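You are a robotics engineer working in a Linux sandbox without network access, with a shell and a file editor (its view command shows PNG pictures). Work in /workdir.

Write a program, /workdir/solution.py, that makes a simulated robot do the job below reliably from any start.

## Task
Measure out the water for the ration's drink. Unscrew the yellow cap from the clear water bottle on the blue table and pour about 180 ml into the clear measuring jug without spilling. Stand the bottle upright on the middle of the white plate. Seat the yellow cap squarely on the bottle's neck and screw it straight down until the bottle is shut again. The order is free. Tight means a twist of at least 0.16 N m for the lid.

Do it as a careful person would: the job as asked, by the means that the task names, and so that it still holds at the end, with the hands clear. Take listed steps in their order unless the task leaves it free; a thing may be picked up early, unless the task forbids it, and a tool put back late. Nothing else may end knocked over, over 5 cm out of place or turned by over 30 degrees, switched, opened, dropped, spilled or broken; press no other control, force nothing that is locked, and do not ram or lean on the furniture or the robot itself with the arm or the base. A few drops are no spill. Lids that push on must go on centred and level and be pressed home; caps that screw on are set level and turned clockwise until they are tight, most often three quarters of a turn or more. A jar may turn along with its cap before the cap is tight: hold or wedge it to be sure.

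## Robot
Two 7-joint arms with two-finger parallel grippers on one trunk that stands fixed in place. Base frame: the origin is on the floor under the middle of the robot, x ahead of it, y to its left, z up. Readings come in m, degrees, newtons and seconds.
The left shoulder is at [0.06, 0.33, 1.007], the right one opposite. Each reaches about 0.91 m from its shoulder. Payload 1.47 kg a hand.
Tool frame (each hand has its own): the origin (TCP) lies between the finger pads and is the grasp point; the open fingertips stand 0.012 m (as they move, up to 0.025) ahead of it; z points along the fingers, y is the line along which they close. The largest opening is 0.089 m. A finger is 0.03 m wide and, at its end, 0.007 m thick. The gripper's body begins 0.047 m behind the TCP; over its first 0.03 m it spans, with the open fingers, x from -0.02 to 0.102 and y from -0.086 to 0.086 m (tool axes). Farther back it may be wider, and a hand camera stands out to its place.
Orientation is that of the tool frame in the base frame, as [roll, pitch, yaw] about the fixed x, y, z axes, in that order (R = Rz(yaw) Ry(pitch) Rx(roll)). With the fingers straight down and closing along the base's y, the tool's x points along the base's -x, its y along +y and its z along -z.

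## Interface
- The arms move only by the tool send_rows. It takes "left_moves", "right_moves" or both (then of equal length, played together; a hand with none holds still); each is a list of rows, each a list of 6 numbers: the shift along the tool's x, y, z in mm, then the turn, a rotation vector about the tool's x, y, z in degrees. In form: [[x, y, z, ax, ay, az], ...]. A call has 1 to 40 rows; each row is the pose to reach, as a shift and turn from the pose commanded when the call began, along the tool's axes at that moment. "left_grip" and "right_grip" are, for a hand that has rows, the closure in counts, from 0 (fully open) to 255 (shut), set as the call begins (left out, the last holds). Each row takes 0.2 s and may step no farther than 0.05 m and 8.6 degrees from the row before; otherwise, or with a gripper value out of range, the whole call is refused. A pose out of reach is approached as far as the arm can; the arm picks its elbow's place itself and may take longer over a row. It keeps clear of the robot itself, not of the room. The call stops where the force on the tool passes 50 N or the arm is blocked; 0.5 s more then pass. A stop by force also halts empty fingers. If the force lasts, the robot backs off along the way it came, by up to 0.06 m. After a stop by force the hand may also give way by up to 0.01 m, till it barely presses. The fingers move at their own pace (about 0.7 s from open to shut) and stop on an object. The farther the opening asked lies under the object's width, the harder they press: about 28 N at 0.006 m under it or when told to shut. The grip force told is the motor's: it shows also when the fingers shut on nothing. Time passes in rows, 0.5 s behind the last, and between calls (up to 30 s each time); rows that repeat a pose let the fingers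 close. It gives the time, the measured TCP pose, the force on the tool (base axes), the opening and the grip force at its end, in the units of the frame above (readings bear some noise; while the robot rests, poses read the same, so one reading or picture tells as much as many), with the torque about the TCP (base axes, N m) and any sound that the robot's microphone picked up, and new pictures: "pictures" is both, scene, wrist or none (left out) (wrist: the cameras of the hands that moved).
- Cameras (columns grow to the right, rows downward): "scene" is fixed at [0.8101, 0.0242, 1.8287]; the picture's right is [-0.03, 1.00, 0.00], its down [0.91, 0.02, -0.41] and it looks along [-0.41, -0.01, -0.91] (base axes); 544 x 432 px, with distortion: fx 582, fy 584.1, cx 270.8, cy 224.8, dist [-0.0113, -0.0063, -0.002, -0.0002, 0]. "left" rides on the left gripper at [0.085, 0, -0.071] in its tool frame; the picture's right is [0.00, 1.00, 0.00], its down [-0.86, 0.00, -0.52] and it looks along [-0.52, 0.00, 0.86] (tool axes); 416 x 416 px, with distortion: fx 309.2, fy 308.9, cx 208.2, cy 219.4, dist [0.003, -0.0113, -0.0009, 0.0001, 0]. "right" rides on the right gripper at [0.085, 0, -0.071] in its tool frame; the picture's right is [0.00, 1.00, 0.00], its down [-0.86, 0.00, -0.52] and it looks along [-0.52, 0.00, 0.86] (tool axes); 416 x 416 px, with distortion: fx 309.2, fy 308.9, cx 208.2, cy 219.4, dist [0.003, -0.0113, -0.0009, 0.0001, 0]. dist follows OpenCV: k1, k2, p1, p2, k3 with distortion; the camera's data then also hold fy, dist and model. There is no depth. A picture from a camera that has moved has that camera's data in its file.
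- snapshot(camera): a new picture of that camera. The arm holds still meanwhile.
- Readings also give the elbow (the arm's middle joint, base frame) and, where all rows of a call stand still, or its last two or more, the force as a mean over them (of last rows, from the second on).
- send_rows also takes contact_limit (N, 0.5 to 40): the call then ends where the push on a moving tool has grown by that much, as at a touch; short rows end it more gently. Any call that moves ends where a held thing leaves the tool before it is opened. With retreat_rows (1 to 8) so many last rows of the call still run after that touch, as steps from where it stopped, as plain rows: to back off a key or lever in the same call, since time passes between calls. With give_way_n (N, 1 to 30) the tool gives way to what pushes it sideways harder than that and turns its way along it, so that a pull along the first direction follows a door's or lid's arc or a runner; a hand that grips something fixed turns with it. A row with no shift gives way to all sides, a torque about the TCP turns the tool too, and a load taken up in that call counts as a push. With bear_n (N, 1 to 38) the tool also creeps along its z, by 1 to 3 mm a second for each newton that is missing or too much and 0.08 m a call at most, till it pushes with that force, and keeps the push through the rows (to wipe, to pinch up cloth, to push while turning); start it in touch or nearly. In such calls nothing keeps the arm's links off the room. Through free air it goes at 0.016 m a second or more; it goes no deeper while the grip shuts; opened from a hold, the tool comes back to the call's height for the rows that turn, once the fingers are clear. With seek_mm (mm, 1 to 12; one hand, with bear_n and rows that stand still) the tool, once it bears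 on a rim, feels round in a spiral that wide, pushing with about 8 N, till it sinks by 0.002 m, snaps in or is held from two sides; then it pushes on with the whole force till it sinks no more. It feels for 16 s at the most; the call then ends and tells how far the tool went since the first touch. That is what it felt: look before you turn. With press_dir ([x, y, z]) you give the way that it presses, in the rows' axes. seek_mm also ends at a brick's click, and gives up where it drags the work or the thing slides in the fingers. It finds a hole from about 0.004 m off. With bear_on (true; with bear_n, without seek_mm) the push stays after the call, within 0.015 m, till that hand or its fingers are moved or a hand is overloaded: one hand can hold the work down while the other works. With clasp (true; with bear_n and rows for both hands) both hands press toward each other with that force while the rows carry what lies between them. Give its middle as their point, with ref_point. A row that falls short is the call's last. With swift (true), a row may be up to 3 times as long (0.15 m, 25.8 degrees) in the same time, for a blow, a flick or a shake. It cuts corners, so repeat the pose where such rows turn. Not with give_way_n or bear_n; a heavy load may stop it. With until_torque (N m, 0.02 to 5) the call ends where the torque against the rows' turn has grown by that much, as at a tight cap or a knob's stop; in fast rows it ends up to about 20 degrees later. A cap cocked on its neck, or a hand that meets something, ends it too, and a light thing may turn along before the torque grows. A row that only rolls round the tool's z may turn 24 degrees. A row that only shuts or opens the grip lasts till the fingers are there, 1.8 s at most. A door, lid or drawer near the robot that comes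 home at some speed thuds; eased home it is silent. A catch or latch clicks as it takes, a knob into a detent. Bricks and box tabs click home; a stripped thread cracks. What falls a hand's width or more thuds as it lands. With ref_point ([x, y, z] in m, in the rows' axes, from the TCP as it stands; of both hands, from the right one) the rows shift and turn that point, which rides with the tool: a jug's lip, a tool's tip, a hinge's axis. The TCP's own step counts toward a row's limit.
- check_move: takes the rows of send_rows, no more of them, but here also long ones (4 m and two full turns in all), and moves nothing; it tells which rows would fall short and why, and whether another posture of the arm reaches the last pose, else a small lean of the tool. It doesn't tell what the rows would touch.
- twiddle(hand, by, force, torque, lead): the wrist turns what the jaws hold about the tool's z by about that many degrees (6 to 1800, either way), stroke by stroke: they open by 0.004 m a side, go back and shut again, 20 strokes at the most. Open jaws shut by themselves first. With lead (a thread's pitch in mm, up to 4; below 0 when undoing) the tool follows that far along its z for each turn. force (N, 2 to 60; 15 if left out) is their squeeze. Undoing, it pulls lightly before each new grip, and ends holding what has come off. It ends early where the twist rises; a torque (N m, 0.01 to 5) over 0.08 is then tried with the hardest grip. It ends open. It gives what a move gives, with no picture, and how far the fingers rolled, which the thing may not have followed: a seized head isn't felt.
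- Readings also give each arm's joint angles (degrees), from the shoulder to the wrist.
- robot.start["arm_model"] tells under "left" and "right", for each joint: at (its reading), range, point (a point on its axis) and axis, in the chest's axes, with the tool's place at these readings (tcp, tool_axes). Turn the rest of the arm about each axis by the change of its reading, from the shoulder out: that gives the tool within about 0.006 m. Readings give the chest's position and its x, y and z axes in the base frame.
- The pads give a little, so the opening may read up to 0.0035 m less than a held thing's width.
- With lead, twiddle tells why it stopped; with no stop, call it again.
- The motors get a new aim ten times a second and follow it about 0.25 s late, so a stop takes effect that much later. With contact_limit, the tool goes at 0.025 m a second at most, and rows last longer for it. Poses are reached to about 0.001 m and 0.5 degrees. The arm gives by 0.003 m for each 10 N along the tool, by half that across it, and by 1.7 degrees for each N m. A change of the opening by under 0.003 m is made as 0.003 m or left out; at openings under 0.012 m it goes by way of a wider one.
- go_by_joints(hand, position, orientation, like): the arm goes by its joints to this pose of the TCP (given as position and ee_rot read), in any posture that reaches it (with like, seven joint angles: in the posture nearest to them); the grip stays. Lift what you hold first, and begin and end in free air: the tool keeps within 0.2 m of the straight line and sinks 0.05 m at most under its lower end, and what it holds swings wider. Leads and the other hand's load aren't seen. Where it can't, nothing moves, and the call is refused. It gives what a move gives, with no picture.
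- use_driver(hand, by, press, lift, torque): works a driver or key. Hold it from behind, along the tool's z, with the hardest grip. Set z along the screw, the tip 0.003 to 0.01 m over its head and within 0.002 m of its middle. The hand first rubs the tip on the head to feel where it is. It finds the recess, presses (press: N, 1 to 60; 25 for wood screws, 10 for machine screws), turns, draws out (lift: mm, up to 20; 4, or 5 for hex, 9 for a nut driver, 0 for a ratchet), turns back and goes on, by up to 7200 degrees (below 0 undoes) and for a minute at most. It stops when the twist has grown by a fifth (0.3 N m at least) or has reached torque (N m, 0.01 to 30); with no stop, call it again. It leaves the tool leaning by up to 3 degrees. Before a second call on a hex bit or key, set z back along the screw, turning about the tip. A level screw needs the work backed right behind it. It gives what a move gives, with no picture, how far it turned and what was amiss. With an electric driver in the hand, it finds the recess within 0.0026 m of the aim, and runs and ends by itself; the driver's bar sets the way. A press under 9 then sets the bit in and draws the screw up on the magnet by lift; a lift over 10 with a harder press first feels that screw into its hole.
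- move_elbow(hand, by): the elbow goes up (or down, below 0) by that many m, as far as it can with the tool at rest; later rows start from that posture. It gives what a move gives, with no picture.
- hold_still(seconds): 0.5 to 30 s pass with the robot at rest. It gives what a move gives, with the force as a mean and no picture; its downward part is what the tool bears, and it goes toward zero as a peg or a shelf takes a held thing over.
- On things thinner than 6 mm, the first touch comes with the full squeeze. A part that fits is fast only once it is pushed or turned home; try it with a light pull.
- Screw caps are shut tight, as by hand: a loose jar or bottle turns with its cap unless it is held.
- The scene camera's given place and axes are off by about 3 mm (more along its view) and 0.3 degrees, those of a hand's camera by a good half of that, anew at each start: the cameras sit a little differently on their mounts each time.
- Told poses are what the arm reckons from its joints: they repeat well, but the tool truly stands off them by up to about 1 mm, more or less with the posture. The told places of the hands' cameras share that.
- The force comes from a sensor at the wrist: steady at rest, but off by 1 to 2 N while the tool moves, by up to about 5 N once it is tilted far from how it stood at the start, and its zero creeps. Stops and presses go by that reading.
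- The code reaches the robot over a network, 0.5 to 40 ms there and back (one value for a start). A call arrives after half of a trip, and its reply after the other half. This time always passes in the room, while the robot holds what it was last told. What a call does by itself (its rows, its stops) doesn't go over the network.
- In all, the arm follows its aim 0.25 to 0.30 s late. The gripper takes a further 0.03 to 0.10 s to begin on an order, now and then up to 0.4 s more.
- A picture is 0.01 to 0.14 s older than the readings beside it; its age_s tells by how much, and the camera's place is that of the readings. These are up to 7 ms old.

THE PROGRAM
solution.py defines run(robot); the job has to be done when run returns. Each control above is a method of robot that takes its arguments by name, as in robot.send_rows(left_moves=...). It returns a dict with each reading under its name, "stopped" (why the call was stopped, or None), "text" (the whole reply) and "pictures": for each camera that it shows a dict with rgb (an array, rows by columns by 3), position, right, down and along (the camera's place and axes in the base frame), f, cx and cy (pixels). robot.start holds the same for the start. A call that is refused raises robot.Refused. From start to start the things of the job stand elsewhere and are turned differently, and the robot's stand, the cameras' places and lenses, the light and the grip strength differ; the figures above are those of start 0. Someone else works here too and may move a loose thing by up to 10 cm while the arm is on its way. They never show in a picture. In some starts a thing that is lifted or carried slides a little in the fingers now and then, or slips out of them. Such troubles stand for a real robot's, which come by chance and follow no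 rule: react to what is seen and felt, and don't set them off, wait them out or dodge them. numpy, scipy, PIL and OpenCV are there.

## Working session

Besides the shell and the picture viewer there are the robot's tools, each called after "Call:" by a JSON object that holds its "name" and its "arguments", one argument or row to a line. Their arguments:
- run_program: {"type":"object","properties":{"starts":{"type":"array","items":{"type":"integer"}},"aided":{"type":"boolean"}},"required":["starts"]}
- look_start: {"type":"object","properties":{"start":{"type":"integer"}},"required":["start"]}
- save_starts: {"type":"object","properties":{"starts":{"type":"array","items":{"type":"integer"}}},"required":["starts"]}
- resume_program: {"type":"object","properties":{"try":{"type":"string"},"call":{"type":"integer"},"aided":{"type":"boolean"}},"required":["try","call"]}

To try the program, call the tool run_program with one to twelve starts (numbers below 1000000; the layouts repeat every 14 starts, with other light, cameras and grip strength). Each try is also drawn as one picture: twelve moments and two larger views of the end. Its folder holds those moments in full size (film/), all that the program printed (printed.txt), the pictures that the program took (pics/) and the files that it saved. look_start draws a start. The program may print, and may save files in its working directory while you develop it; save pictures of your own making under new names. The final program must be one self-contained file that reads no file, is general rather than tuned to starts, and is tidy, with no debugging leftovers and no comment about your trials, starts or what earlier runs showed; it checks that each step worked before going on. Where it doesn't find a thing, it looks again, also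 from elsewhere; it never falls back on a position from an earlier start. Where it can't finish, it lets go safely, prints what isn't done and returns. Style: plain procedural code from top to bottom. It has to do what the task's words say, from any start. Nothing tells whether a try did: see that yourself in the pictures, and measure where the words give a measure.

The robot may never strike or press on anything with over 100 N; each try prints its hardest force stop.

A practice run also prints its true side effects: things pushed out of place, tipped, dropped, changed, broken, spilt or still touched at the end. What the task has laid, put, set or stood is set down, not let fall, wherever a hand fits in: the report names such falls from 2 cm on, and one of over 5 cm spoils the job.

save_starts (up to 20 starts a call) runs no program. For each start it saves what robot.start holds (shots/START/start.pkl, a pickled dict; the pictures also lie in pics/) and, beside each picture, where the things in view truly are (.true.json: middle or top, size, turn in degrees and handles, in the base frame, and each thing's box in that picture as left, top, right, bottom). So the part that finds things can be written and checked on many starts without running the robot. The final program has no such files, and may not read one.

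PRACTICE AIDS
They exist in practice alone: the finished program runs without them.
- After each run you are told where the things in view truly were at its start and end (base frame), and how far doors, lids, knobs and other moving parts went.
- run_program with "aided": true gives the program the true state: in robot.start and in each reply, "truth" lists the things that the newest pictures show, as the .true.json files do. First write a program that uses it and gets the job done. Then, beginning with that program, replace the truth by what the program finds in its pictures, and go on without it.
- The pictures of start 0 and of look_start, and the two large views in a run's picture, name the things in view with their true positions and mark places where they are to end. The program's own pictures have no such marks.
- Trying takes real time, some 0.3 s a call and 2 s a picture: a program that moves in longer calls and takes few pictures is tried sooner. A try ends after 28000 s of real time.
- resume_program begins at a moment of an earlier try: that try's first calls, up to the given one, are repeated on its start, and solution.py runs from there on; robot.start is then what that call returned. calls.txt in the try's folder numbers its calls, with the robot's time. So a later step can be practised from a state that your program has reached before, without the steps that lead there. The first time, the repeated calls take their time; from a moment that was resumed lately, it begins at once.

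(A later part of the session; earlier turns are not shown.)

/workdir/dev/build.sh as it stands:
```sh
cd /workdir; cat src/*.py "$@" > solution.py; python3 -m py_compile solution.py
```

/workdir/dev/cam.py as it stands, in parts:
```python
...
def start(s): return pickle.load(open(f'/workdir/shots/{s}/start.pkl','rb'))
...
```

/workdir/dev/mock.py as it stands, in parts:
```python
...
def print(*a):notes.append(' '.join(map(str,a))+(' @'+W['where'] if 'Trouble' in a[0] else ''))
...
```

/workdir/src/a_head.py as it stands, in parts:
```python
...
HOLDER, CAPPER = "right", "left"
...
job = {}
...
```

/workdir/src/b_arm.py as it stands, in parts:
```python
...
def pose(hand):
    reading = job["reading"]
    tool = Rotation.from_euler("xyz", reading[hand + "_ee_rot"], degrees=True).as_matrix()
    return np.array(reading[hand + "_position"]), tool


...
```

Call:
{"name": "run_program", "arguments": {
  "starts": [1008,1009,1010,1011,1012,1013,1014]
}}

```text
start 1008: the program ran to its end; ended at 328 s after 192 calls; force stops 0; side effects: none; picture: runs/040_start1008/film.png
truly, at the start (base frame, m): water bottle middle [0.52, -0.004, 0.856], turned 85.0 degrees; measuring jug middle [0.545, 0.195, 0.822], turned -82.0 degrees; side plate middle [0.644, -0.185, 0.76], turned -137.0 degrees; lid middle [0.52, -0.004, 0.96], turned 85.0 degrees
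truly, at the end (base frame, m): water bottle middle [0.644, -0.187, 0.863], turned 29.0 degrees; measuring jug middle [0.545, 0.195, 0.822], turned -82.0 degrees; side plate middle [0.644, -0.185, 0.76], turned -137.0 degrees; lid middle [0.644, -0.187, 0.966], turned -143.0 degrees
truly, parts that move: dial turns from 0 (shut) to 355 (open) degrees: 0 at the start, 0 to 0 on the way, 0 at the end; kitchen scale tare button slides from 0 (shut) to 2 (open) mm: -0 at the start, -0 to -0 on the way, -0 at the end
By the bottle's weight, the jug holds 175 ml.
The water is measured out, and the shut bottle stands on the plate.

start 1009: the program ran to its end; ended at 369 s after 227 calls; force stops 0; side effects: none; picture: runs/040_start1009/film.png
truly, at the start (base frame, m): water bottle middle [0.359, -0.219, 0.856], turned -111.0 degrees; measuring jug middle [0.509, -0.004, 0.822], turned 15.0 degrees; side plate middle [0.33, -0.627, 0.76], turned 132.0 degrees; lid middle [0.359, -0.219, 0.96], turned -111.0 degrees
truly, at the end (base frame, m): water bottle middle [0.323, -0.621, 0.863], turned -154.0 degrees; measuring jug middle [0.509, -0.004, 0.822], turned 15.0 degrees; side plate middle [0.33, -0.627, 0.76], turned 132.0 degrees; lid middle [0.323, -0.621, 0.966], turned 124.0 degrees
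truly, parts that move: dial turns from 0 (shut) to 355 (open) degrees: 0 at the start, 0 to 0 on the way, 0 at the end; kitchen scale tare button slides from 0 (shut) to 2 (open) mm: -0 at the start, -0 to -0 on the way, -0 at the end
By the bottle's weight, the jug holds 178 ml.
The water is measured out, and the shut bottle stands on the plate.

start 1010: the program ran to its end; ended at 339 s after 203 calls; force stops 0; side effects: none; picture: runs/040_start1010/film.png
truly, at the start (base frame, m): water bottle middle [0.443, -0.014, 0.856], turned -136.0 degrees; measuring jug middle [0.425, 0.318, 0.822], turned -84.0 degrees; side plate middle [0.749, -0.243, 0.76], turned 143.0 degrees; lid middle [0.443, -0.014, 0.96], turned -136.0 degrees
truly, at the end (base frame, m): water bottle middle [0.75, -0.242, 0.863], turned -158.0 degrees; measuring jug middle [0.425, 0.318, 0.822], turned -84.0 degrees; side plate middle [0.749, -0.243, 0.76], turned 143.0 degrees; lid middle [0.75, -0.242, 0.966], turned 140.0 degrees
truly, parts that move: dial turns from 0 (shut) to 355 (open) degrees: 0 at the start, 0 to 0 on the way, 0 at the end; kitchen scale tare button slides from 0 (shut) to 2 (open) mm: -0 at the start, -0 to -0 on the way, -0 at the end
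By the bottle's weight, the jug holds 178 ml.
The water is measured out, and the shut bottle stands on the plate.

start 1011: the program ran to its end; ended at 188 s after 183 calls; force stops 0; side effects: water bottle tipped; picture: runs/040_start1011/film.png
truly, at the start (base frame, m): water bottle middle [0.729, -0.121, 0.856], turned 125.0 degrees; measuring jug middle [0.431, 0.252, 0.822], turned -119.0 degrees; side plate middle [0.787, -0.319, 0.76], turned -21.0 degrees
truly, at the end (base frame, m): water bottle middle [0.555, 0.103, 0.781], turned -147.0 degrees; measuring jug middle [0.431, 0.252, 0.822], turned -119.0 degrees; side plate middle [0.787, -0.319, 0.76], turned -21.0 degrees; lid middle [0.5, 0.191, 0.78], turned -147.0 degrees
truly, parts that move: dial turns from 0 (shut) to 355 (open) degrees: 0 at the start, 0 to 0 on the way, 0 at the end; kitchen scale tare button slides from 0 (shut) to 2 (open) mm: -0 at the start, -0 to -0 on the way, -0 at the end
Trouble: the bottle is no longer seen standing.
Trouble: the bottle is no longer seen standing.
Trouble: the bottle is no longer seen standing.
Not done: opening the bottle, pouring the water, screwing the cap on, standing the bottle on the plate.

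start 1012: the program ran to its end; ended at 333 s after 209 calls; force stops 0; side effects: none; picture: runs/040_start1012/film.png
truly, at the start (base frame, m): water bottle middle [0.59, 0.045, 0.856], turned -149.0 degrees; measuring jug middle [0.434, 0.315, 0.822], turned -11.0 degrees; side plate middle [0.735, -0.231, 0.76], turned -131.0 degrees; lid middle [0.59, 0.045, 0.96], turned -149.0 degrees
truly, at the end (base frame, m): water bottle middle [0.734, -0.232, 0.863], turned 173.0 degrees; measuring jug middle [0.434, 0.315, 0.822], turned -11.0 degrees; side plate middle [0.735, -0.231, 0.76], turned -131.0 degrees; lid middle [0.734, -0.232, 0.966], turned 127.0 degrees
truly, parts that move: dial turns from 0 (shut) to 355 (open) degrees: 0 at the start, 0 to 0 on the way, 0 at the end; kitchen scale tare button slides from 0 (shut) to 2 (open) mm: -0 at the start, -0 to -0 on the way, -0 at the end
By the bottle's weight, the jug holds 187 ml.
The water is measured out, and the shut bottle stands on the plate.

start 1013: the program ran to its end; ended at 412 s after 238 calls; force stops 0; side effects: none; picture: runs/040_start1013/film.png
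truly, at the start (base frame, m): water bottle middle [0.559, -0.066, 0.856], turned 42.0 degrees; measuring jug middle [0.504, 0.232, 0.822], turned -165.0 degrees; side plate middle [0.842, -0.325, 0.76], turned 17.0 degrees; lid middle [0.559, -0.066, 0.96], turned 42.0 degrees
truly, at the end (base frame, m): water bottle middle [0.842, -0.327, 0.863], turned -15.0 degrees; measuring jug middle [0.504, 0.232, 0.822], turned -165.0 degrees; side plate middle [0.842, -0.325, 0.76], turned 17.0 degrees; lid middle [0.842, -0.327, 0.966], turned -33.0 degrees
truly, parts that move: dial turns from 0 (shut) to 355 (open) degrees: 0 at the start, 0 to 0 on the way, 0 at the end
By the bottle's weight, the jug holds 182 ml.
Trouble: the cap did not sink onto the neck.
The water is measured out, and the shut bottle stands on the plate.

start 1014: the program ran to its end; ended at 403 s after 249 calls; force stops 0; side effects: none; picture: runs/040_start1014/film.png
truly, at the start (base frame, m): water bottle middle [0.402, -0.421, 0.856], turned 132.0 degrees; measuring jug middle [0.513, -0.041, 0.822], turned -38.0 degrees; side plate middle [0.319, -0.669, 0.76], turned 138.0 degrees; lid middle [0.402, -0.421, 0.96], turned 132.0 degrees
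truly, at the end (base frame, m): water bottle middle [0.304, -0.236, 0.856], turned 157.0 degrees; measuring jug middle [0.513, -0.041, 0.822], turned -38.0 degrees; side plate middle [0.319, -0.669, 0.76], turned 138.0 degrees; lid middle [0.341, -0.066, 0.756], turned -180.0 degrees; dial middle [0.68, -0.1, 0.798], turned to 0.0 degrees (shut 0.0, open 355.0)
truly, parts that move: dial turns from 0 (shut) to 355 (open) degrees: 0 at the start, 0 to 0 on the way, 0 at the end; kitchen scale tare button slides from 0 (shut) to 2 (open) mm: -0 at the start, -0 to -0 on the way, -0 at the end
By the bottle's weight, the jug holds 179 ml.
Trouble: the cap did not meet the neck.
Trouble: the cap did not meet the neck.
Trouble: the cap did not meet the neck.
Not done: screwing the cap on, standing the bottle on the plate.
```

View /workdir/runs/040_start1011/film.png

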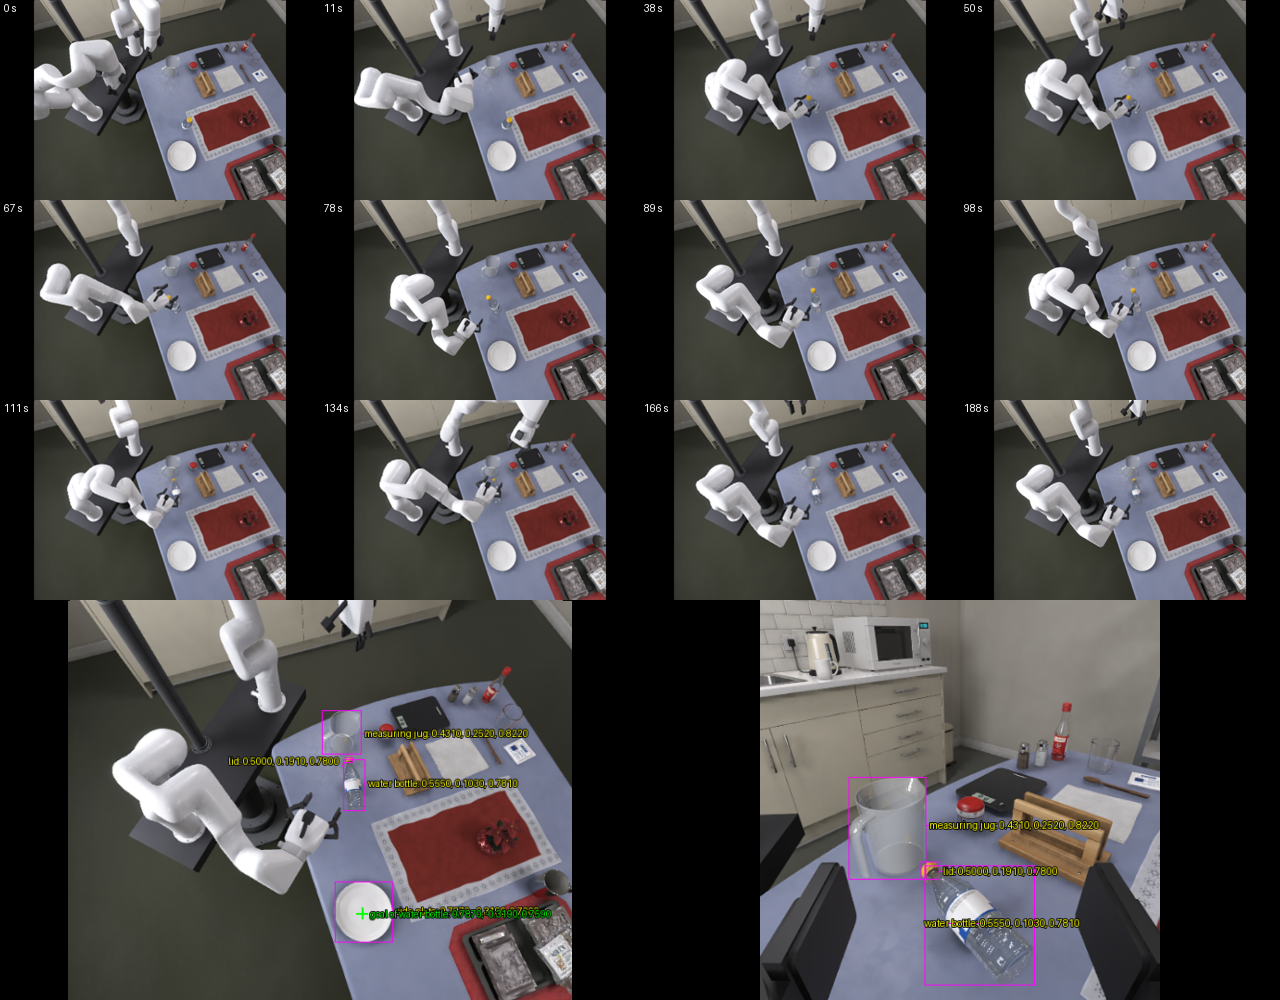

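```bash
cd /workdir && cut -c1-260 runs/040_start1011/calls.txt | head -70; ls runs/040_start1011/pics | head -50
```

```text
1 0.1 s snapshot
2 0.1 s snapshot
3 0.1 s snapshot
4 4.5 s go_by_joints
5 6.2 s go_by_joints
6 6.2 s snapshot
7 7.6 s send_rows
8 8.9 s go_by_joints
9 10.1 s go_by_joints
10 11.3 s go_by_joints
11 12.5 s go_by_joints
12 13.7 s go_by_joints
13 15.6 s go_by_joints
14 15.7 s snapshot
15 15.8 s snapshot
16 15.9 s snapshot
17 18.8 s send_rows
18 18.8 s snapshot
19 18.9 s snapshot
20 19.0 s snapshot
21 21.8 s send_rows
22 21.8 s snapshot
23 23.4 s send_rows
24 23.5 s snapshot
25 24.9 s send_rows
26 26.5 s send_rows
27 32.2 s send_rows
28 33.3 s send_rows
29 34.9 s send_rows
30 38.0 s send_rows
31 38.0 s snapshot
32 38.2 s snapshot
33 38.2 s snapshot
34 39.8 s go_by_joints
35 41.8 s go_by_joints
36 41.8 s snapshot
37 44.0 s go_by_joints
38 45.1 s go_by_joints
39 45.1 s snapshot
40 46.5 s go_by_joints
41 48.5 s go_by_joints
42 49.7 s go_by_joints
43 50.9 s go_by_joints
44 52.1 s go_by_joints
45 53.3 s go_by_joints
46 54.5 s go_by_joints
47 55.7 s go_by_joints
48 56.9 s go_by_joints
49 58.1 s go_by_joints
50 58.1 s snapshot
51 59.8 s send_rows
52 60.9 s send_rows
53 62.3 s send_rows
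54 64.4 s send_rows
55 65.6 s go_by_joints
56 66.8 s go_by_joints
57 68.0 s send_rows
58 69.3 s go_by_joints
59 70.5 s go_by_joints
60 70.5 s snapshot
61 70.6 s snapshot
62 70.7 s snapshot
63 71.5 s send_rows
64 73.2 s go_by_joints
65 74.1 s go_by_joints
66 74.2 s snapshot
67 74.3 s snapshot
68 74.4 s snapshot
69 74.5 s snapshot
70 78.1 s send_rows
000_left.json
000_left.png
000_right.json
000_right.png
000_scene.json
000_scene.png
001_scene.json
001_scene.png
002_right.json
002_right.png
003_left.json
003_left.png
007_left.json
007_left.png
016_right.json
016_right.png
017_left.json
017_left.png
018_left.json
018_left.png
021_right.json
021_right.png
022_left.json
022_left.png
023_left.json
023_left.png
025_right.json
025_right.png
027_right.json
027_right.png
037_right.json
037_right.png
038_left.json
038_left.png
039_scene.json
039_scene.png
042_left.json
042_left.png
046_left.json
046_left.png
059_left.json
059_left.png
071_right.json
071_right.png
072_left.json
072_left.png
073_scene.json
073_scene.png
077_right.json
077_right.png
```

```bash
cd /workdir && cat dev/tile.py; cd runs/040_start1011; sed -n 70,125p calls.txt | tr '\n' ';'; ls pics/*.png | tr '\n' ' '; cd ../..; python3 dev/tile.py 4 0.9 runs/040_start1011/pics/{016_right,021_right,025_right,027_right,037_right,038_left,039_scene,042_left,046_left,059_left,071_right,072_left}.png
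```

```text
import sys,cv2,numpy as np,os
def tile(files,out='dev/v.png',cols=4,scale=1.0):
    ims=[]
    for f in files:
        im=cv2.imread(f) if isinstance(f,str) else f
        if isinstance(f,str): cv2.putText(im,os.path.basename(f)[:-4],(3,14),0,0.45,(0,255,255),1)
        ims.append(cv2.resize(im,None,fx=scale,fy=scale,interpolation=cv2.INTER_CUBIC if scale>1 else cv2.INTER_AREA))
    H=max(i.shape[0] for i in ims);W=max(i.shape[1] for i in ims)
    rows=(len(ims)+cols-1)//cols
    o=np.zeros((H*rows,W*min(cols,len(ims)),3),np.uint8)
    for k,i in enumerate(ims): o[k//cols*H:k//cols*H+i.shape[0],k%cols*W:k%cols*W+i.shape[1]]=i
    cv2.imwrite(out,o)
if __name__=='__main__':
    tile(sys.argv[3:],cols=int(sys.argv[1]),scale=float(sys.argv[2]))
70 78.1 s send_rows;71 78.2 s snapshot;72 78.3 s snapshot;73 78.4 s snapshot;74 78.5 s snapshot;75 80.6 s send_rows;76 80.6 s snapshot;77 80.7 s snapshot;78 80.8 s snapshot;79 82.4 s send_rows;80 82.5 s snapshot;81 82.5 s snapshot;82 82.7 s snapshot;83 86.9 s send_rows;84 87.9 s go_by_joints;85 88.7 s go_by_joints;86 88.8 s snapshot;87 88.8 s snapshot;88 88.9 s snapshot;89 89.0 s snapshot;90 91.9 s send_rows;91 91.9 s snapshot;92 92.0 s snapshot;93 92.1 s snapshot;94 94.3 s go_by_joints;95 95.4 s go_by_joints;96 95.4 s snapshot;97 95.5 s snapshot;98 97.6 s send_rows;99 97.6 s snapshot;100 97.7 s snapshot;101 97.8 s snapshot;102 99.4 s send_rows;103 99.5 s snapshot;104 99.6 s snapshot;105 99.6 s snapshot;106 101.9 s go_by_joints;107 103.1 s go_by_joints;108 104.2 s go_by_joints;109 105.4 s go_by_joints;110 106.6 s go_by_joints;111 107.8 s go_by_joints;112 109.0 s go_by_joints;113 110.2 s go_by_joints;114 111.4 s go_by_joints;115 112.6 s go_by_joints;116 112.6 s snapshot;117 114.2 s go_by_joints;118 115.4 s go_by_joints;119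 115.4 s snapshot;120 117.0 s go_by_joints;121 118.2 s go_by_joints;122 119.3 s go_by_joints;123 120.5 s go_by_joints;124 121.7 s go_by_joints;125 122.9 s go_by_joints;pics/000_left.png pics/000_right.png pics/000_scene.png pics/001_scene.png pics/002_right.png pics/003_left.png pics/007_left.png pics/016_right.png pics/017_left.png pics/018_left.png pics/021_right.png pics/022_left.png pics/023_left.png pics/025_right.png pics/027_right.png pics/037_right.png pics/038_left.png pics/039_scene.png pics/042_left.png pics/046_left.png pics/059_left.png pics/071_right.png pics/072_left.png pics/073_scene.png pics/077_right.png pics/078_left.png pics/079_scene.png pics/080_left.png pics/082_right.png pics/083_left.png pics/084_scene.png pics/085_left.png pics/087_right.png pics/088_left.png pics/089_scene.png pics/091_right.png pics/092_left.png pics/093_scene.png pics/098_right.png pics/099_left.png pics/100_scene.png pics/101_left.png pics/103_right.png pics/104_left.png pics/105_scene.png pics/108_left.png pics/109_left.png pics/112_right.png pics/113_left.png pics/114_scene.png pics/116_right.png pics/117_left.png pics/118_scene.png pics/131_left.png pics/134_left.png pics/147_left.png pics/158_right.png pics/159_left.png pics/160_scene.png pics/172_left.png pics/187_left.png pics/201_left.png 
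```

View /workdir/dev/v.png

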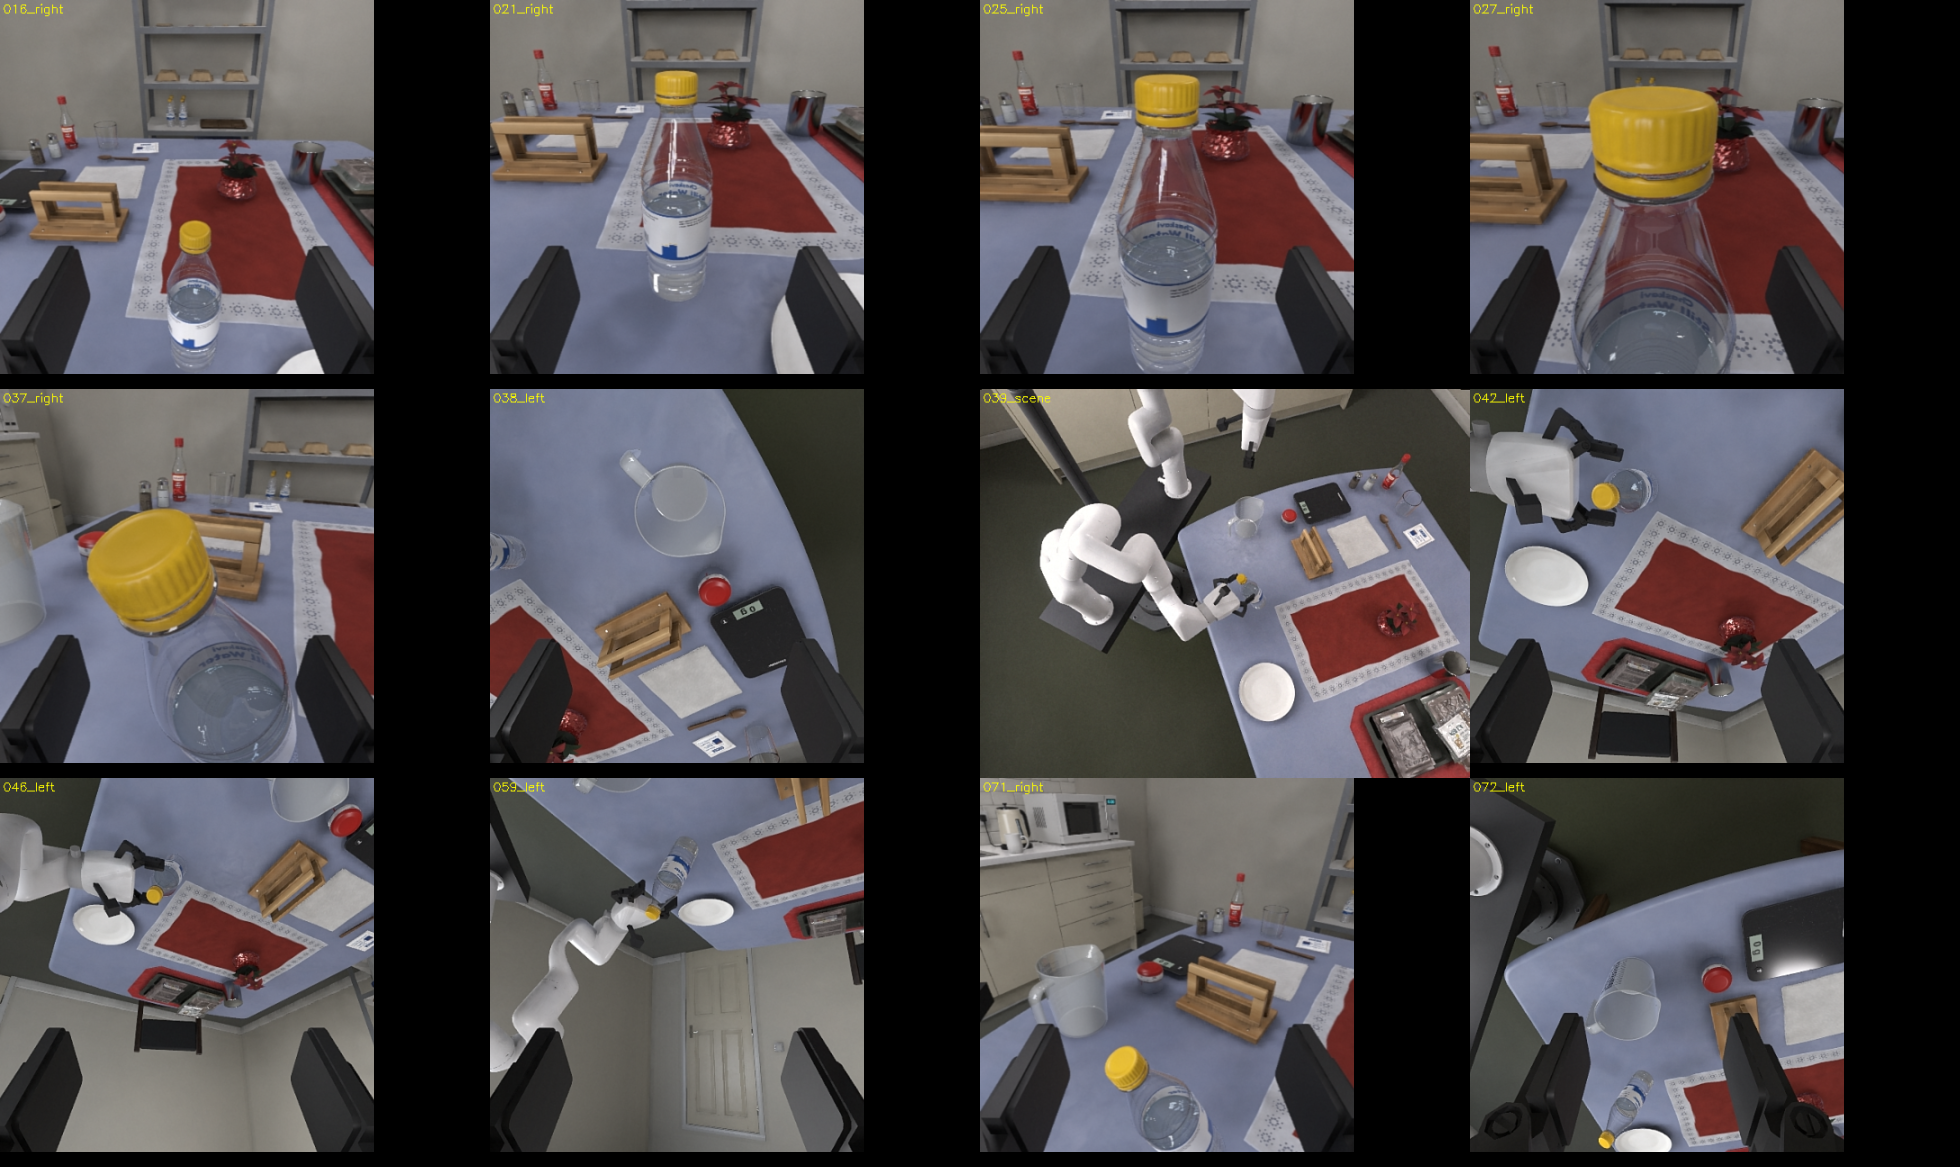

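```bash
cd /workdir && python3 dev/tile.py 4 0.9 runs/040_start1011/pics/{077_right,082_right,087_right,091_right,098_right,103_right,112_right,116_right,085_left,108_left,109_left,131_left}.png
```

```text
(no output)
```

View /workdir/dev/v.png

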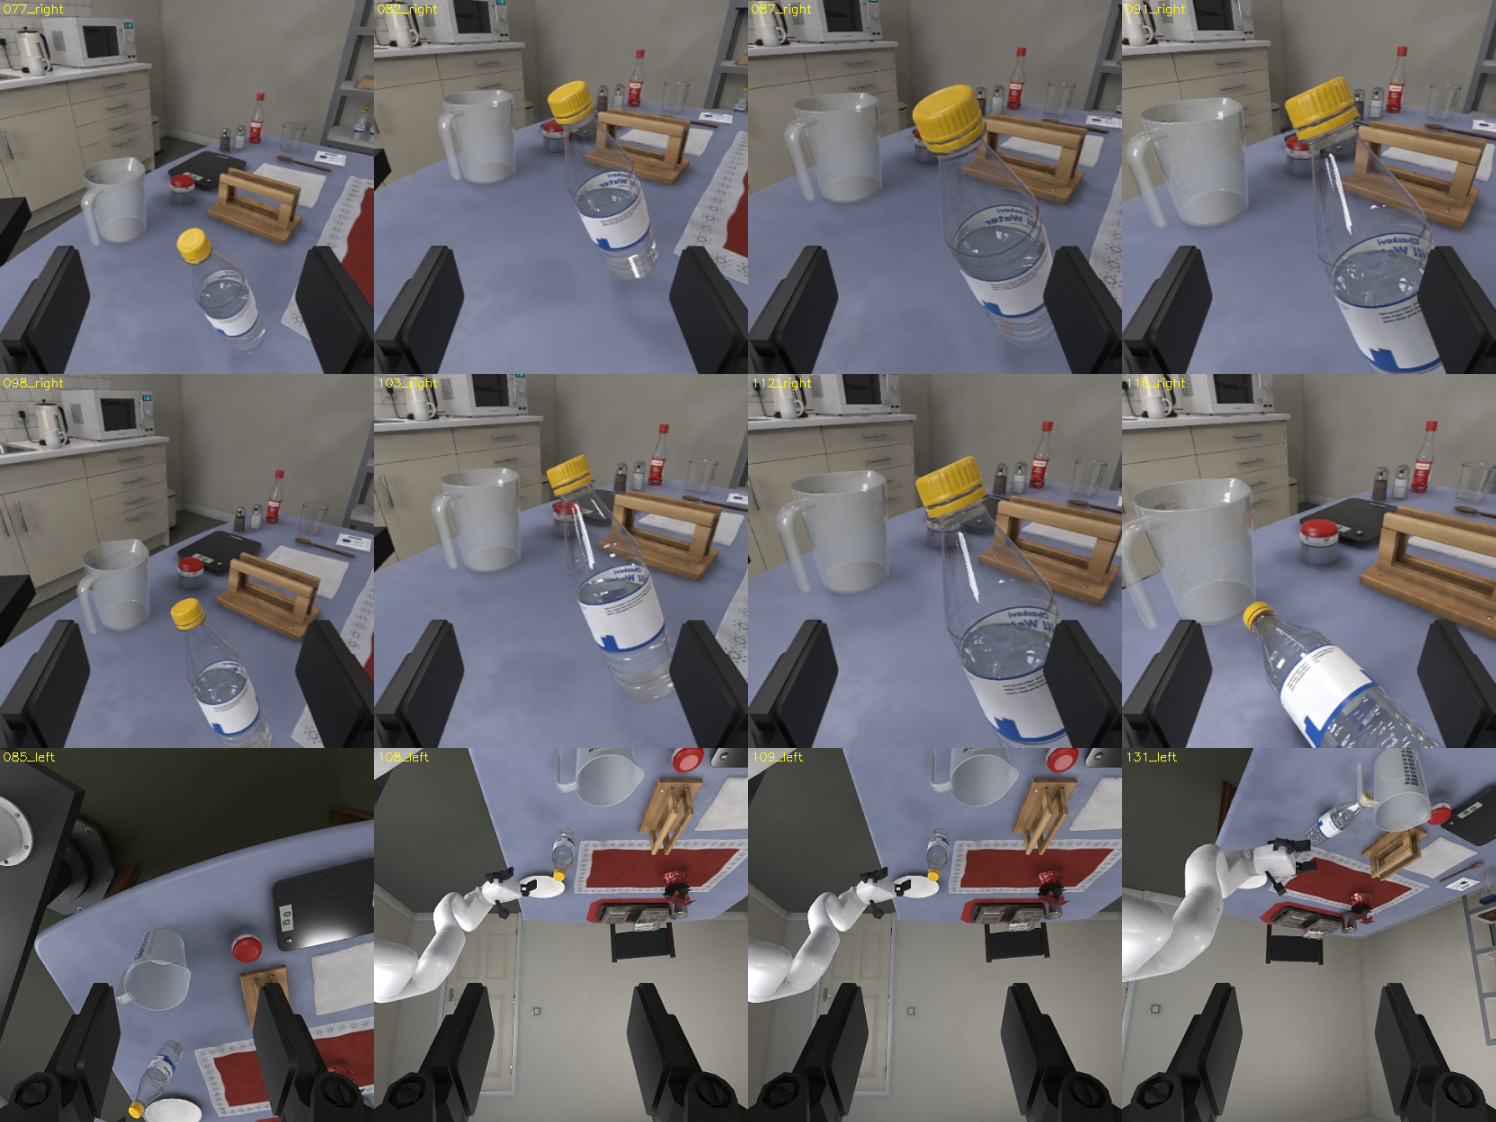

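View /workdir/runs/040_start1014/film.png

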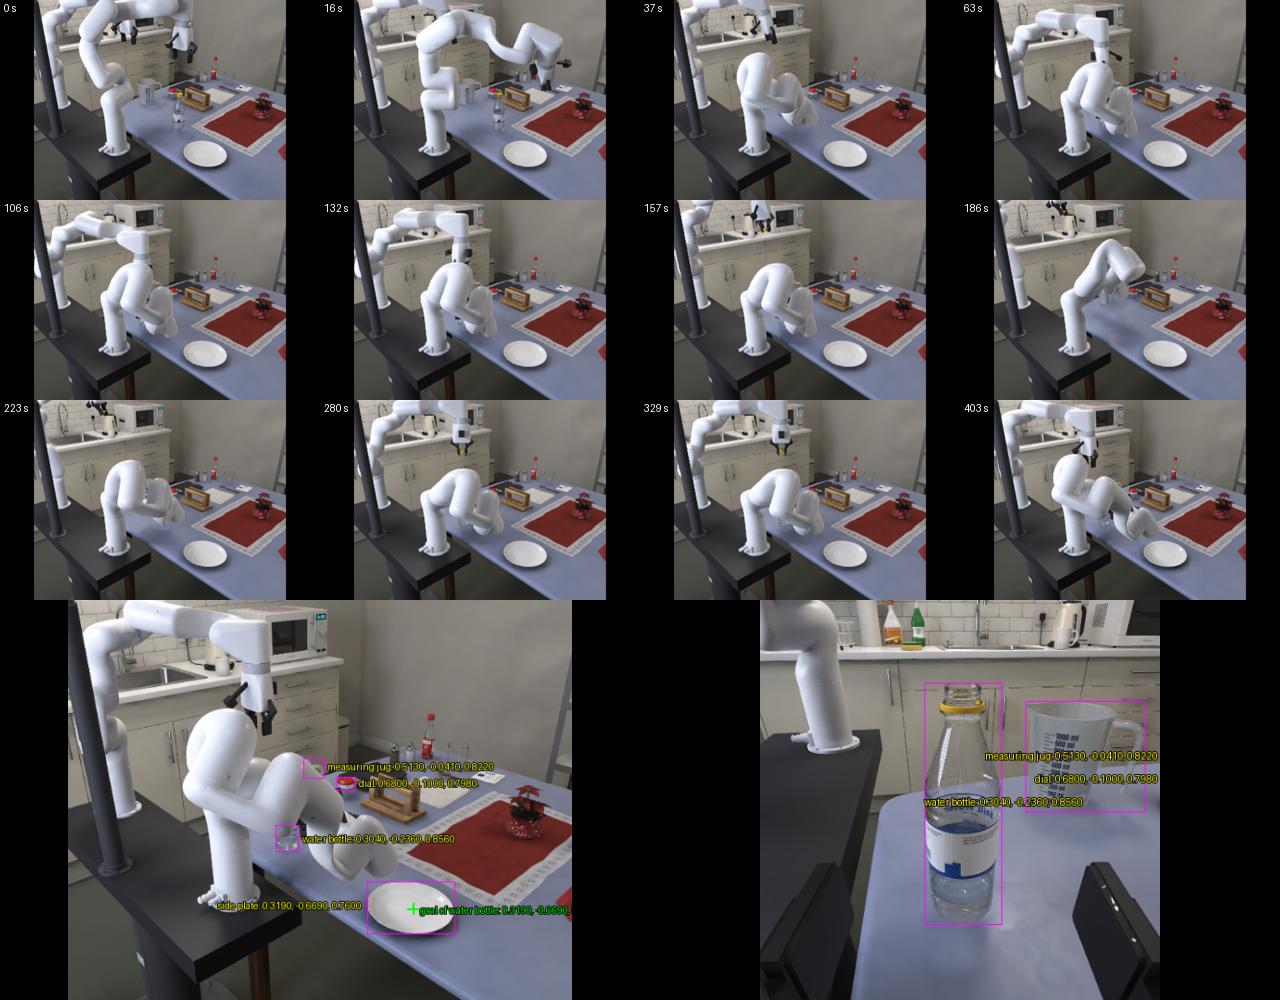

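```bash
cd /workdir && cat runs/040_start1014/calls.txt | sed -n '170,250p' | tr '\n' ';'; ls runs/040_start1014/pics/*.png | xargs -n1 basename | tr '\n' ' '; echo; cat runs/040_start1013/calls.txt | sed -n '145,240p' | tr '\n' ';'; ls runs/040_start1013/pics/*.png | xargs -n1 basename | tr '\n' ' '; cat dev/exp.py | head -20
```

```text
170 255.6 s send_rows;171 256.6 s hold_still;172 257.9 s send_rows;173 259.0 s hold_still;174 259.7 s send_rows;175 261.3 s send_rows;176 262.1 s send_rows;177 263.1 s hold_still;178 264.4 s send_rows;179 265.5 s hold_still;180 266.2 s send_rows;181 267.8 s send_rows;182 268.6 s send_rows;183 269.6 s hold_still;184 271.1 s send_rows;185 272.2 s hold_still;186 272.9 s send_rows;187 274.5 s send_rows;188 276.1 s go_by_joints;189 277.9 s go_by_joints;190 279.8 s go_by_joints;191 281.0 s go_by_joints;192 281.7 s send_rows;193 281.8 s snapshot;194 287.2 s send_rows;195 287.2 s snapshot;196 288.7 s send_rows;197 294.2 s send_rows;198 295.6 s send_rows;199 297.3 s send_rows;200 298.4 s go_by_joints;201 299.5 s go_by_joints;202 301.5 s go_by_joints;203 303.4 s go_by_joints;204 305.8 s go_by_joints;205 307.1 s go_by_joints;206 308.3 s go_by_joints;207 310.1 s go_by_joints;208 311.7 s send_rows;209 311.7 s snapshot;210 317.2 s send_rows;211 317.2 s snapshot;212 318.7 s send_rows;213 324.2 s send_rows;214 325.6 s send_rows;215 327.3 s send_rows;216 329.2 s go_by_joints;217 330.4 s go_by_joints;218 331.5 s go_by_joints;219 333.6 s go_by_joints;220 335.9 s go_by_joints;221 336.9 s go_by_joints;222 337.9 s go_by_joints;223 339.7 s go_by_joints;224 341.3 s send_rows;225 341.3 s snapshot;226 346.8 s send_rows;227 346.8 s snapshot;228 348.3 s send_rows;229 353.9 s send_rows;230 355.2 s send_rows;231 356.8 s send_rows;232 358.0 s go_by_joints;233 359.8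 s go_by_joints;234 361.6 s go_by_joints;235 362.8 s go_by_joints;236 366.5 s send_rows;237 375.1 s send_rows;238 376.6 s send_rows;239 378.2 s send_rows;240 382.2 s send_rows;241 383.5 s go_by_joints;242 384.6 s go_by_joints;243 386.5 s go_by_joints;244 388.4 s go_by_joints;245 392.0 s send_rows;246 396.0 s send_rows;247 397.4 s send_rows;248 399.5 s send_rows;249 403.1 s send_rows;000_left.png 000_right.png 000_scene.png 001_scene.png 002_right.png 003_left.png 007_left.png 023_right.png 024_left.png 025_left.png 028_right.png 029_left.png 030_left.png 033_right.png 035_right.png 044_right.png 047_right.png 054_left.png 057_left.png 122_left.png 125_left.png 126_scene.png 140_left.png 143_left.png 144_left.png 180_right.png 182_right.png 223_left.png 225_left.png 241_left.png 243_left.png 258_left.png 261_left.png 
145 243.6 s send_rows;146 243.6 s snapshot;147 245.1 s send_rows;148 246.6 s send_rows;149 247.3 s send_rows;150 248.3 s hold_still;151 249.9 s send_rows;152 250.9 s hold_still;153 251.6 s send_rows;154 253.1 s send_rows;155 253.8 s send_rows;156 254.8 s hold_still;157 256.3 s send_rows;158 257.3 s hold_still;159 258.1 s send_rows;160 259.6 s send_rows;161 260.3 s send_rows;162 261.3 s hold_still;163 262.8 s send_rows;164 263.8 s hold_still;165 264.6 s send_rows;166 266.1 s send_rows;167 266.8 s send_rows;168 267.8 s hold_still;169 269.3 s send_rows;170 270.3 s hold_still;171 271.1 s send_rows;172 272.6 s send_rows;173 273.3 s send_rows;174 274.3 s hold_still;175 275.6 s send_rows;176 276.6 s hold_still;177 277.3 s send_rows;178 279.4 s send_rows;179 280.9 s go_by_joints;180 282.1 s go_by_joints;181 282.8 s send_rows;182 282.8 s snapshot;183 288.2 s send_rows;184 288.2 s snapshot;185 289.8 s send_rows;186 293.3 s send_rows;187 311.0 s send_rows;188 312.3 s send_rows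;189 313.8 s send_rows;190 315.1 s go_by_joints;191 316.5 s go_by_joints;192 318.2 s go_by_joints;193 319.5 s go_by_joints;194 321.0 s send_rows;195 321.0 s snapshot;196 326.5 s send_rows;197 326.5 s snapshot;198 327.9 s send_rows;199 332.8 s send_rows;200 334.3 s send_rows;201 335.1 s send_rows;202 335.8 s send_rows;203 337.1 s send_rows;204 338.2 s send_rows;205 355.1 s twiddle;206 356.4 s send_rows;207 357.5 s send_rows;208 359.2 s send_rows;209 360.2 s send_rows;210 363.3 s send_rows;211 364.1 s send_rows;212 365.6 s send_rows;213 366.7 s send_rows;214 367.8 s send_rows;215 369.3 s send_rows;216 370.1 s send_rows;217 371.6 s send_rows;218 372.8 s go_by_joints;219 374.7 s go_by_joints;220 382.7 s send_rows;221 384.8 s go_by_joints;222 385.9 s go_by_joints;223 387.0 s go_by_joints;224 388.1 s go_by_joints;225 389.3 s go_by_joints;226 390.4 s go_by_joints;227 391.5 s go_by_joints;228 392.6 s go_by_joints;229 393.8 s go_by_joints;230 394.9 s go_by_joints;231 394.9 s snapshot;232 395.6 s send_rows;233 404.1 s send_rows;234 406.4 s send_rows;235 407.9 s send_rows;236 411.6 s send_rows;237 411.6 s snapshot;238 411.6 s snapshot;000_left.png 000_right.png 000_scene.png 001_scene.png 002_right.png 003_left.png 007_left.png 016_right.png 017_left.png 018_left.png 021_right.png 022_left.png 023_left.png 025_right.png 027_right.png 039_right.png 041_right.png 048_left.png 051_left.png 105_left.png 109_left.png 111_left.png 112_left.png 120_right.png 122_right.png 128_left.png 131_left.png 133_left.png 134_left.png 171_right.png 173_right.png 212_left.png 214_left.png 226_left.png 228_left.png 266_left.png 272_right.png 273_right.png def run(robot):
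    job.update(robot=robot, reading=robot.start)
    call("hold_still",seconds=0.5)
    p,R=pose(HOLDER);yaw=finger_heading(R)
    aim=at_height(p+0.02*level_tool(yaw)[:,1],0.7495)
    move(HOLDER,[pouring_pose(aim,yaw,0)])
    tilt_bottle(aim,yaw,78)
    call("hold_still",seconds=1)
    t0=job["reading"]["time_s"]
    if 115>87: tilt_bottle(aim,yaw,115)
    else: move(HOLDER,[pouring_pose(aim,yaw,115)],turn=8.5)
    t1=job["reading"]["time_s"];o=[]
    for k in range(min(28,12)): o.append(round(borne_ml(HOLDER)))
    rest=28-12
    while rest>0: o.append(round(borne_ml(HOLDER,min(rest,16)-0.5)));rest-=16
    tl=hand_tilt();t2=job["reading"]["time_s"]
    tilt_bottle(aim,yaw,60)
    print("DATA",round(tl,2),round(t1-t0,1),round(t2-t1,1),o)
```

```bash
cd /workdir && python3 dev/tile.py 4 0.9 runs/040_start1014/pics/{122_left,143_left,223_left,225_left,241_left,243_left,182_right,057_left}.png runs/040_start1013/pics/{212_left,214_left,226_left,228_left}.png
```

```text
(no output)
```

View /workdir/dev/v.png

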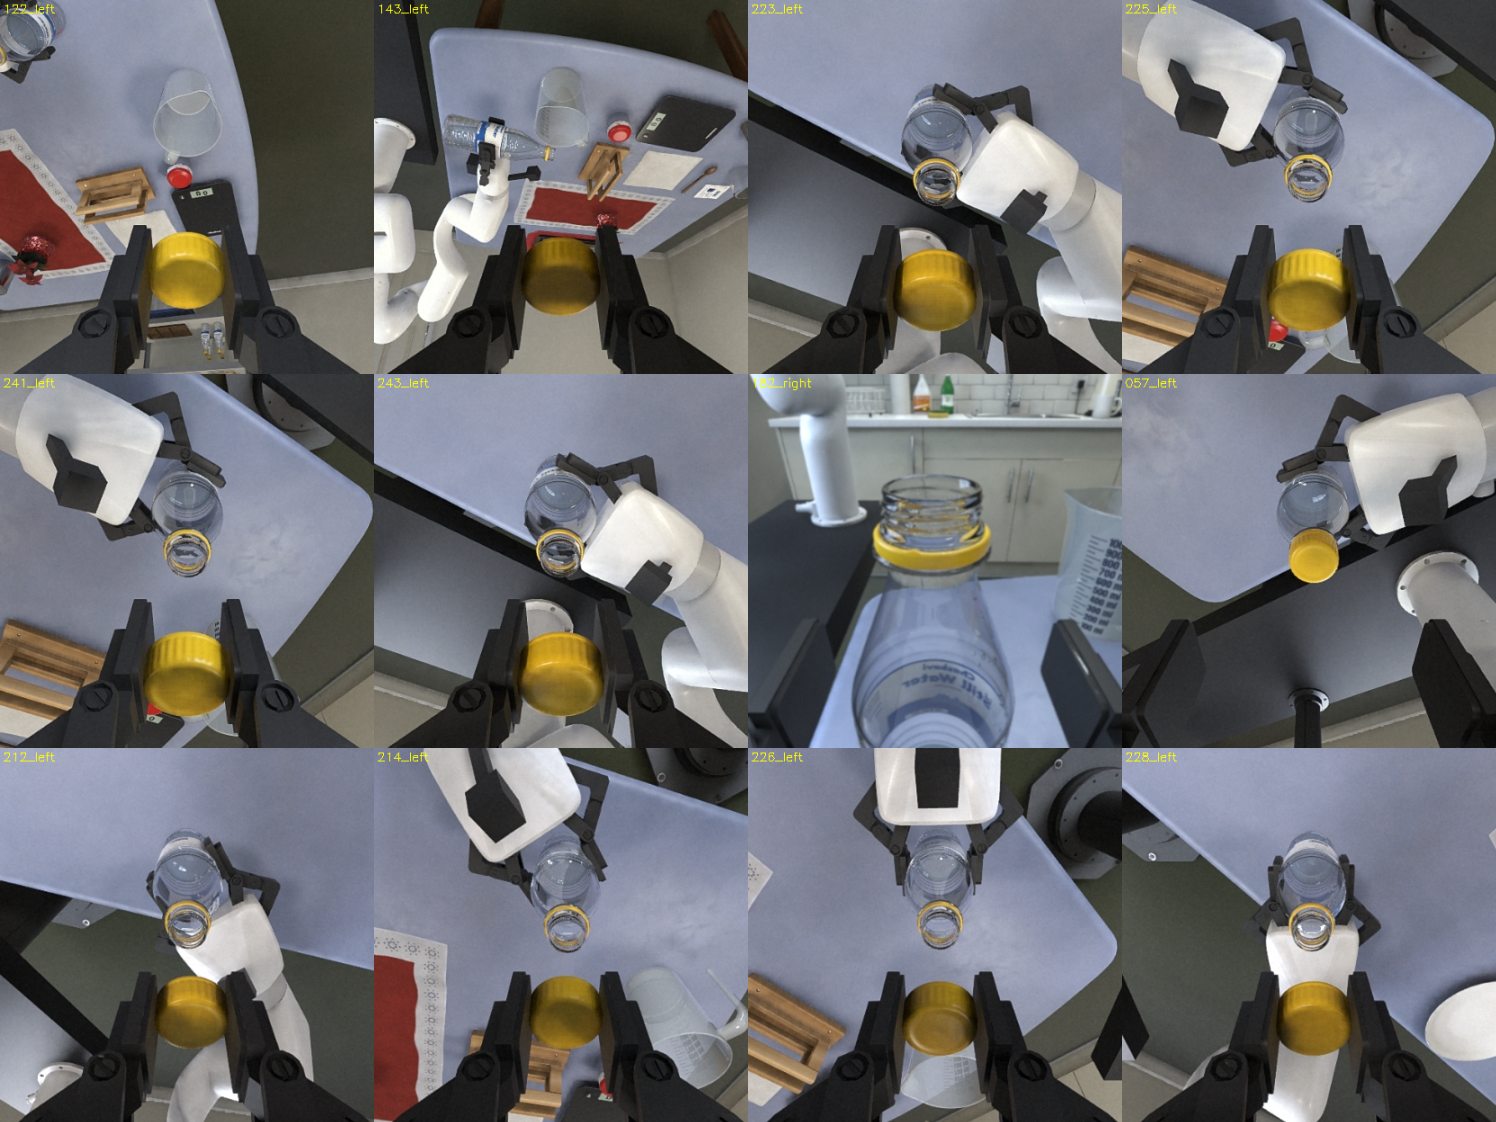

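```bash
cd /workdir && cat > dev/peek.py <<'E'

def run(robot):
    job.update(robot=robot, reading=robot.start)
    for c in ("right", "left", "scene"):
        r = robot.snapshot(camera=c)
        for t in r["truth"]:
            if t["name"] in ("water bottle", "lid"):
                h = HOLDER if t["name"] == "water bottle" else CAPPER
                p, R = pose(h)
                print(c, t["name"], t["centre"], "tilt", t["tilt"], "in tool", np.round(1000 * R.T @ (np.array(t["centre"]) - p), 1), "holder", np.round(1000 * pose(HOLDER)[1].T @ (np.array(t["centre"]) - pose(HOLDER)[0]), 1))
    print({k: v for k, v in robot.start.items() if k.startswith(("right", "left")) or k == "stopped"})
E
sh dev/build.sh dev/peek.py
```

```text
(no output)
```

Call:
{"name": "resume_program", "arguments": {
  "try": "040_start1011",
  "call": 27,
  "aided": true
}}

```text
start 1011: the program ran to its end; ended at 32 s after 3 calls; force stops 0; side effects: water bottle is still touched; picture: runs/041_start1011/film.png
truly, at the start (base frame, m): water bottle middle [0.729, -0.121, 0.856], turned 125.0 degrees; measuring jug middle [0.431, 0.252, 0.822], turned -119.0 degrees; side plate middle [0.787, -0.319, 0.76], turned -21.0 degrees
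truly, at the end (base frame, m): water bottle middle [0.594, 0.002, 0.857], turned 140.0 degrees; measuring jug middle [0.431, 0.252, 0.822], turned -119.0 degrees; side plate middle [0.787, -0.319, 0.76], turned -21.0 degrees; lid middle [0.56, 0.021, 0.953], turned 140.0 degrees; pouch stand middle [0.743, 0.261, 0.8], turned 135.0 degrees; dial middle [0.587, 0.375, 0.798], turned to 0.0 degrees (shut 0.0, open 355.0); kitchen timer middle [0.587, 0.375, 0.767], turned -45.0 degrees; kitchen scale tare button middle [0.668, 0.427, 0.769], slid to -0.0 (shut 0.0, open 0.002)
truly, parts that move: dial turns from 0 (shut) to 355 (open) degrees: 0 at the start, 0 to 0 on the way, 0 at the end; kitchen scale tare button slides from 0 (shut) to 2 (open) mm: -0 at the start, -0 to -0 on the way, -0 at the end
right water bottle [0.594, 0.002, 0.857] tilt 22 in tool [-48.8   9.6 -12.4] holder [-48.8   9.6 -12.4]
right lid [0.56, 0.021, 0.953] tilt 22 in tool [ -75.5 -263.6  233.5] holder [ 48.7 -25.2 -10.2]
left water bottle [0.594, 0.002, 0.857] tilt 22 in tool [-48.8   9.6 -12.4] holder [-48.8   9.6 -12.4]
left lid [0.56, 0.021, 0.953] tilt 22 in tool [ -75.5 -263.6  233.5] holder [ 48.7 -25.2 -10.2]
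scene water bottle [0.594, 0.002, 0.857] tilt 22 in tool [-48.8   9.6 -12.4] holder [-48.8   9.6 -12.4]
scene lid [0.56, 0.021, 0.953] tilt 22 in tool [ -75.5 -263.6  233.5] holder [ 48.7 -25.2 -10.2]
{'stopped': None, 'left_position': [0.4263, 0.2586, 1.1883], 'left_ee_rot': [-179.9, -1.8, -165.1], 'left_contact_force': [0.1, 0.2, -0.1], 'left_moment': [-0.02, 0.0, 0.0], 'left_opening': 0.0887, 'left_finger_force': 0.0, 'left_joint angles': [22.3, -14.5, -9.5, 94.7, -1.4, 101.1, -152.2], 'left_elbow': [0.0419, 0.3467, 1.304], 'right_position': [0.589, 0.0181, 0.9054], 'right_ee_rot': [84.8, -87.6, 158.7], 'right_contact_force': [5.4, -3.5, 8.7], 'right_moment': [-0.88, -1.1, 0.07], 'right_opening': 0.0573, 'right_finger_force': 23.9, 'right_joint angles': [60.6, 37.4, -43.4, 125.1, 144.4, 84.8, -147.6], 'right_elbow': [0.1939, -0.1658, 1.217], "right joints allow a turn about the tool's z of": [340.0, -60.0]}
```

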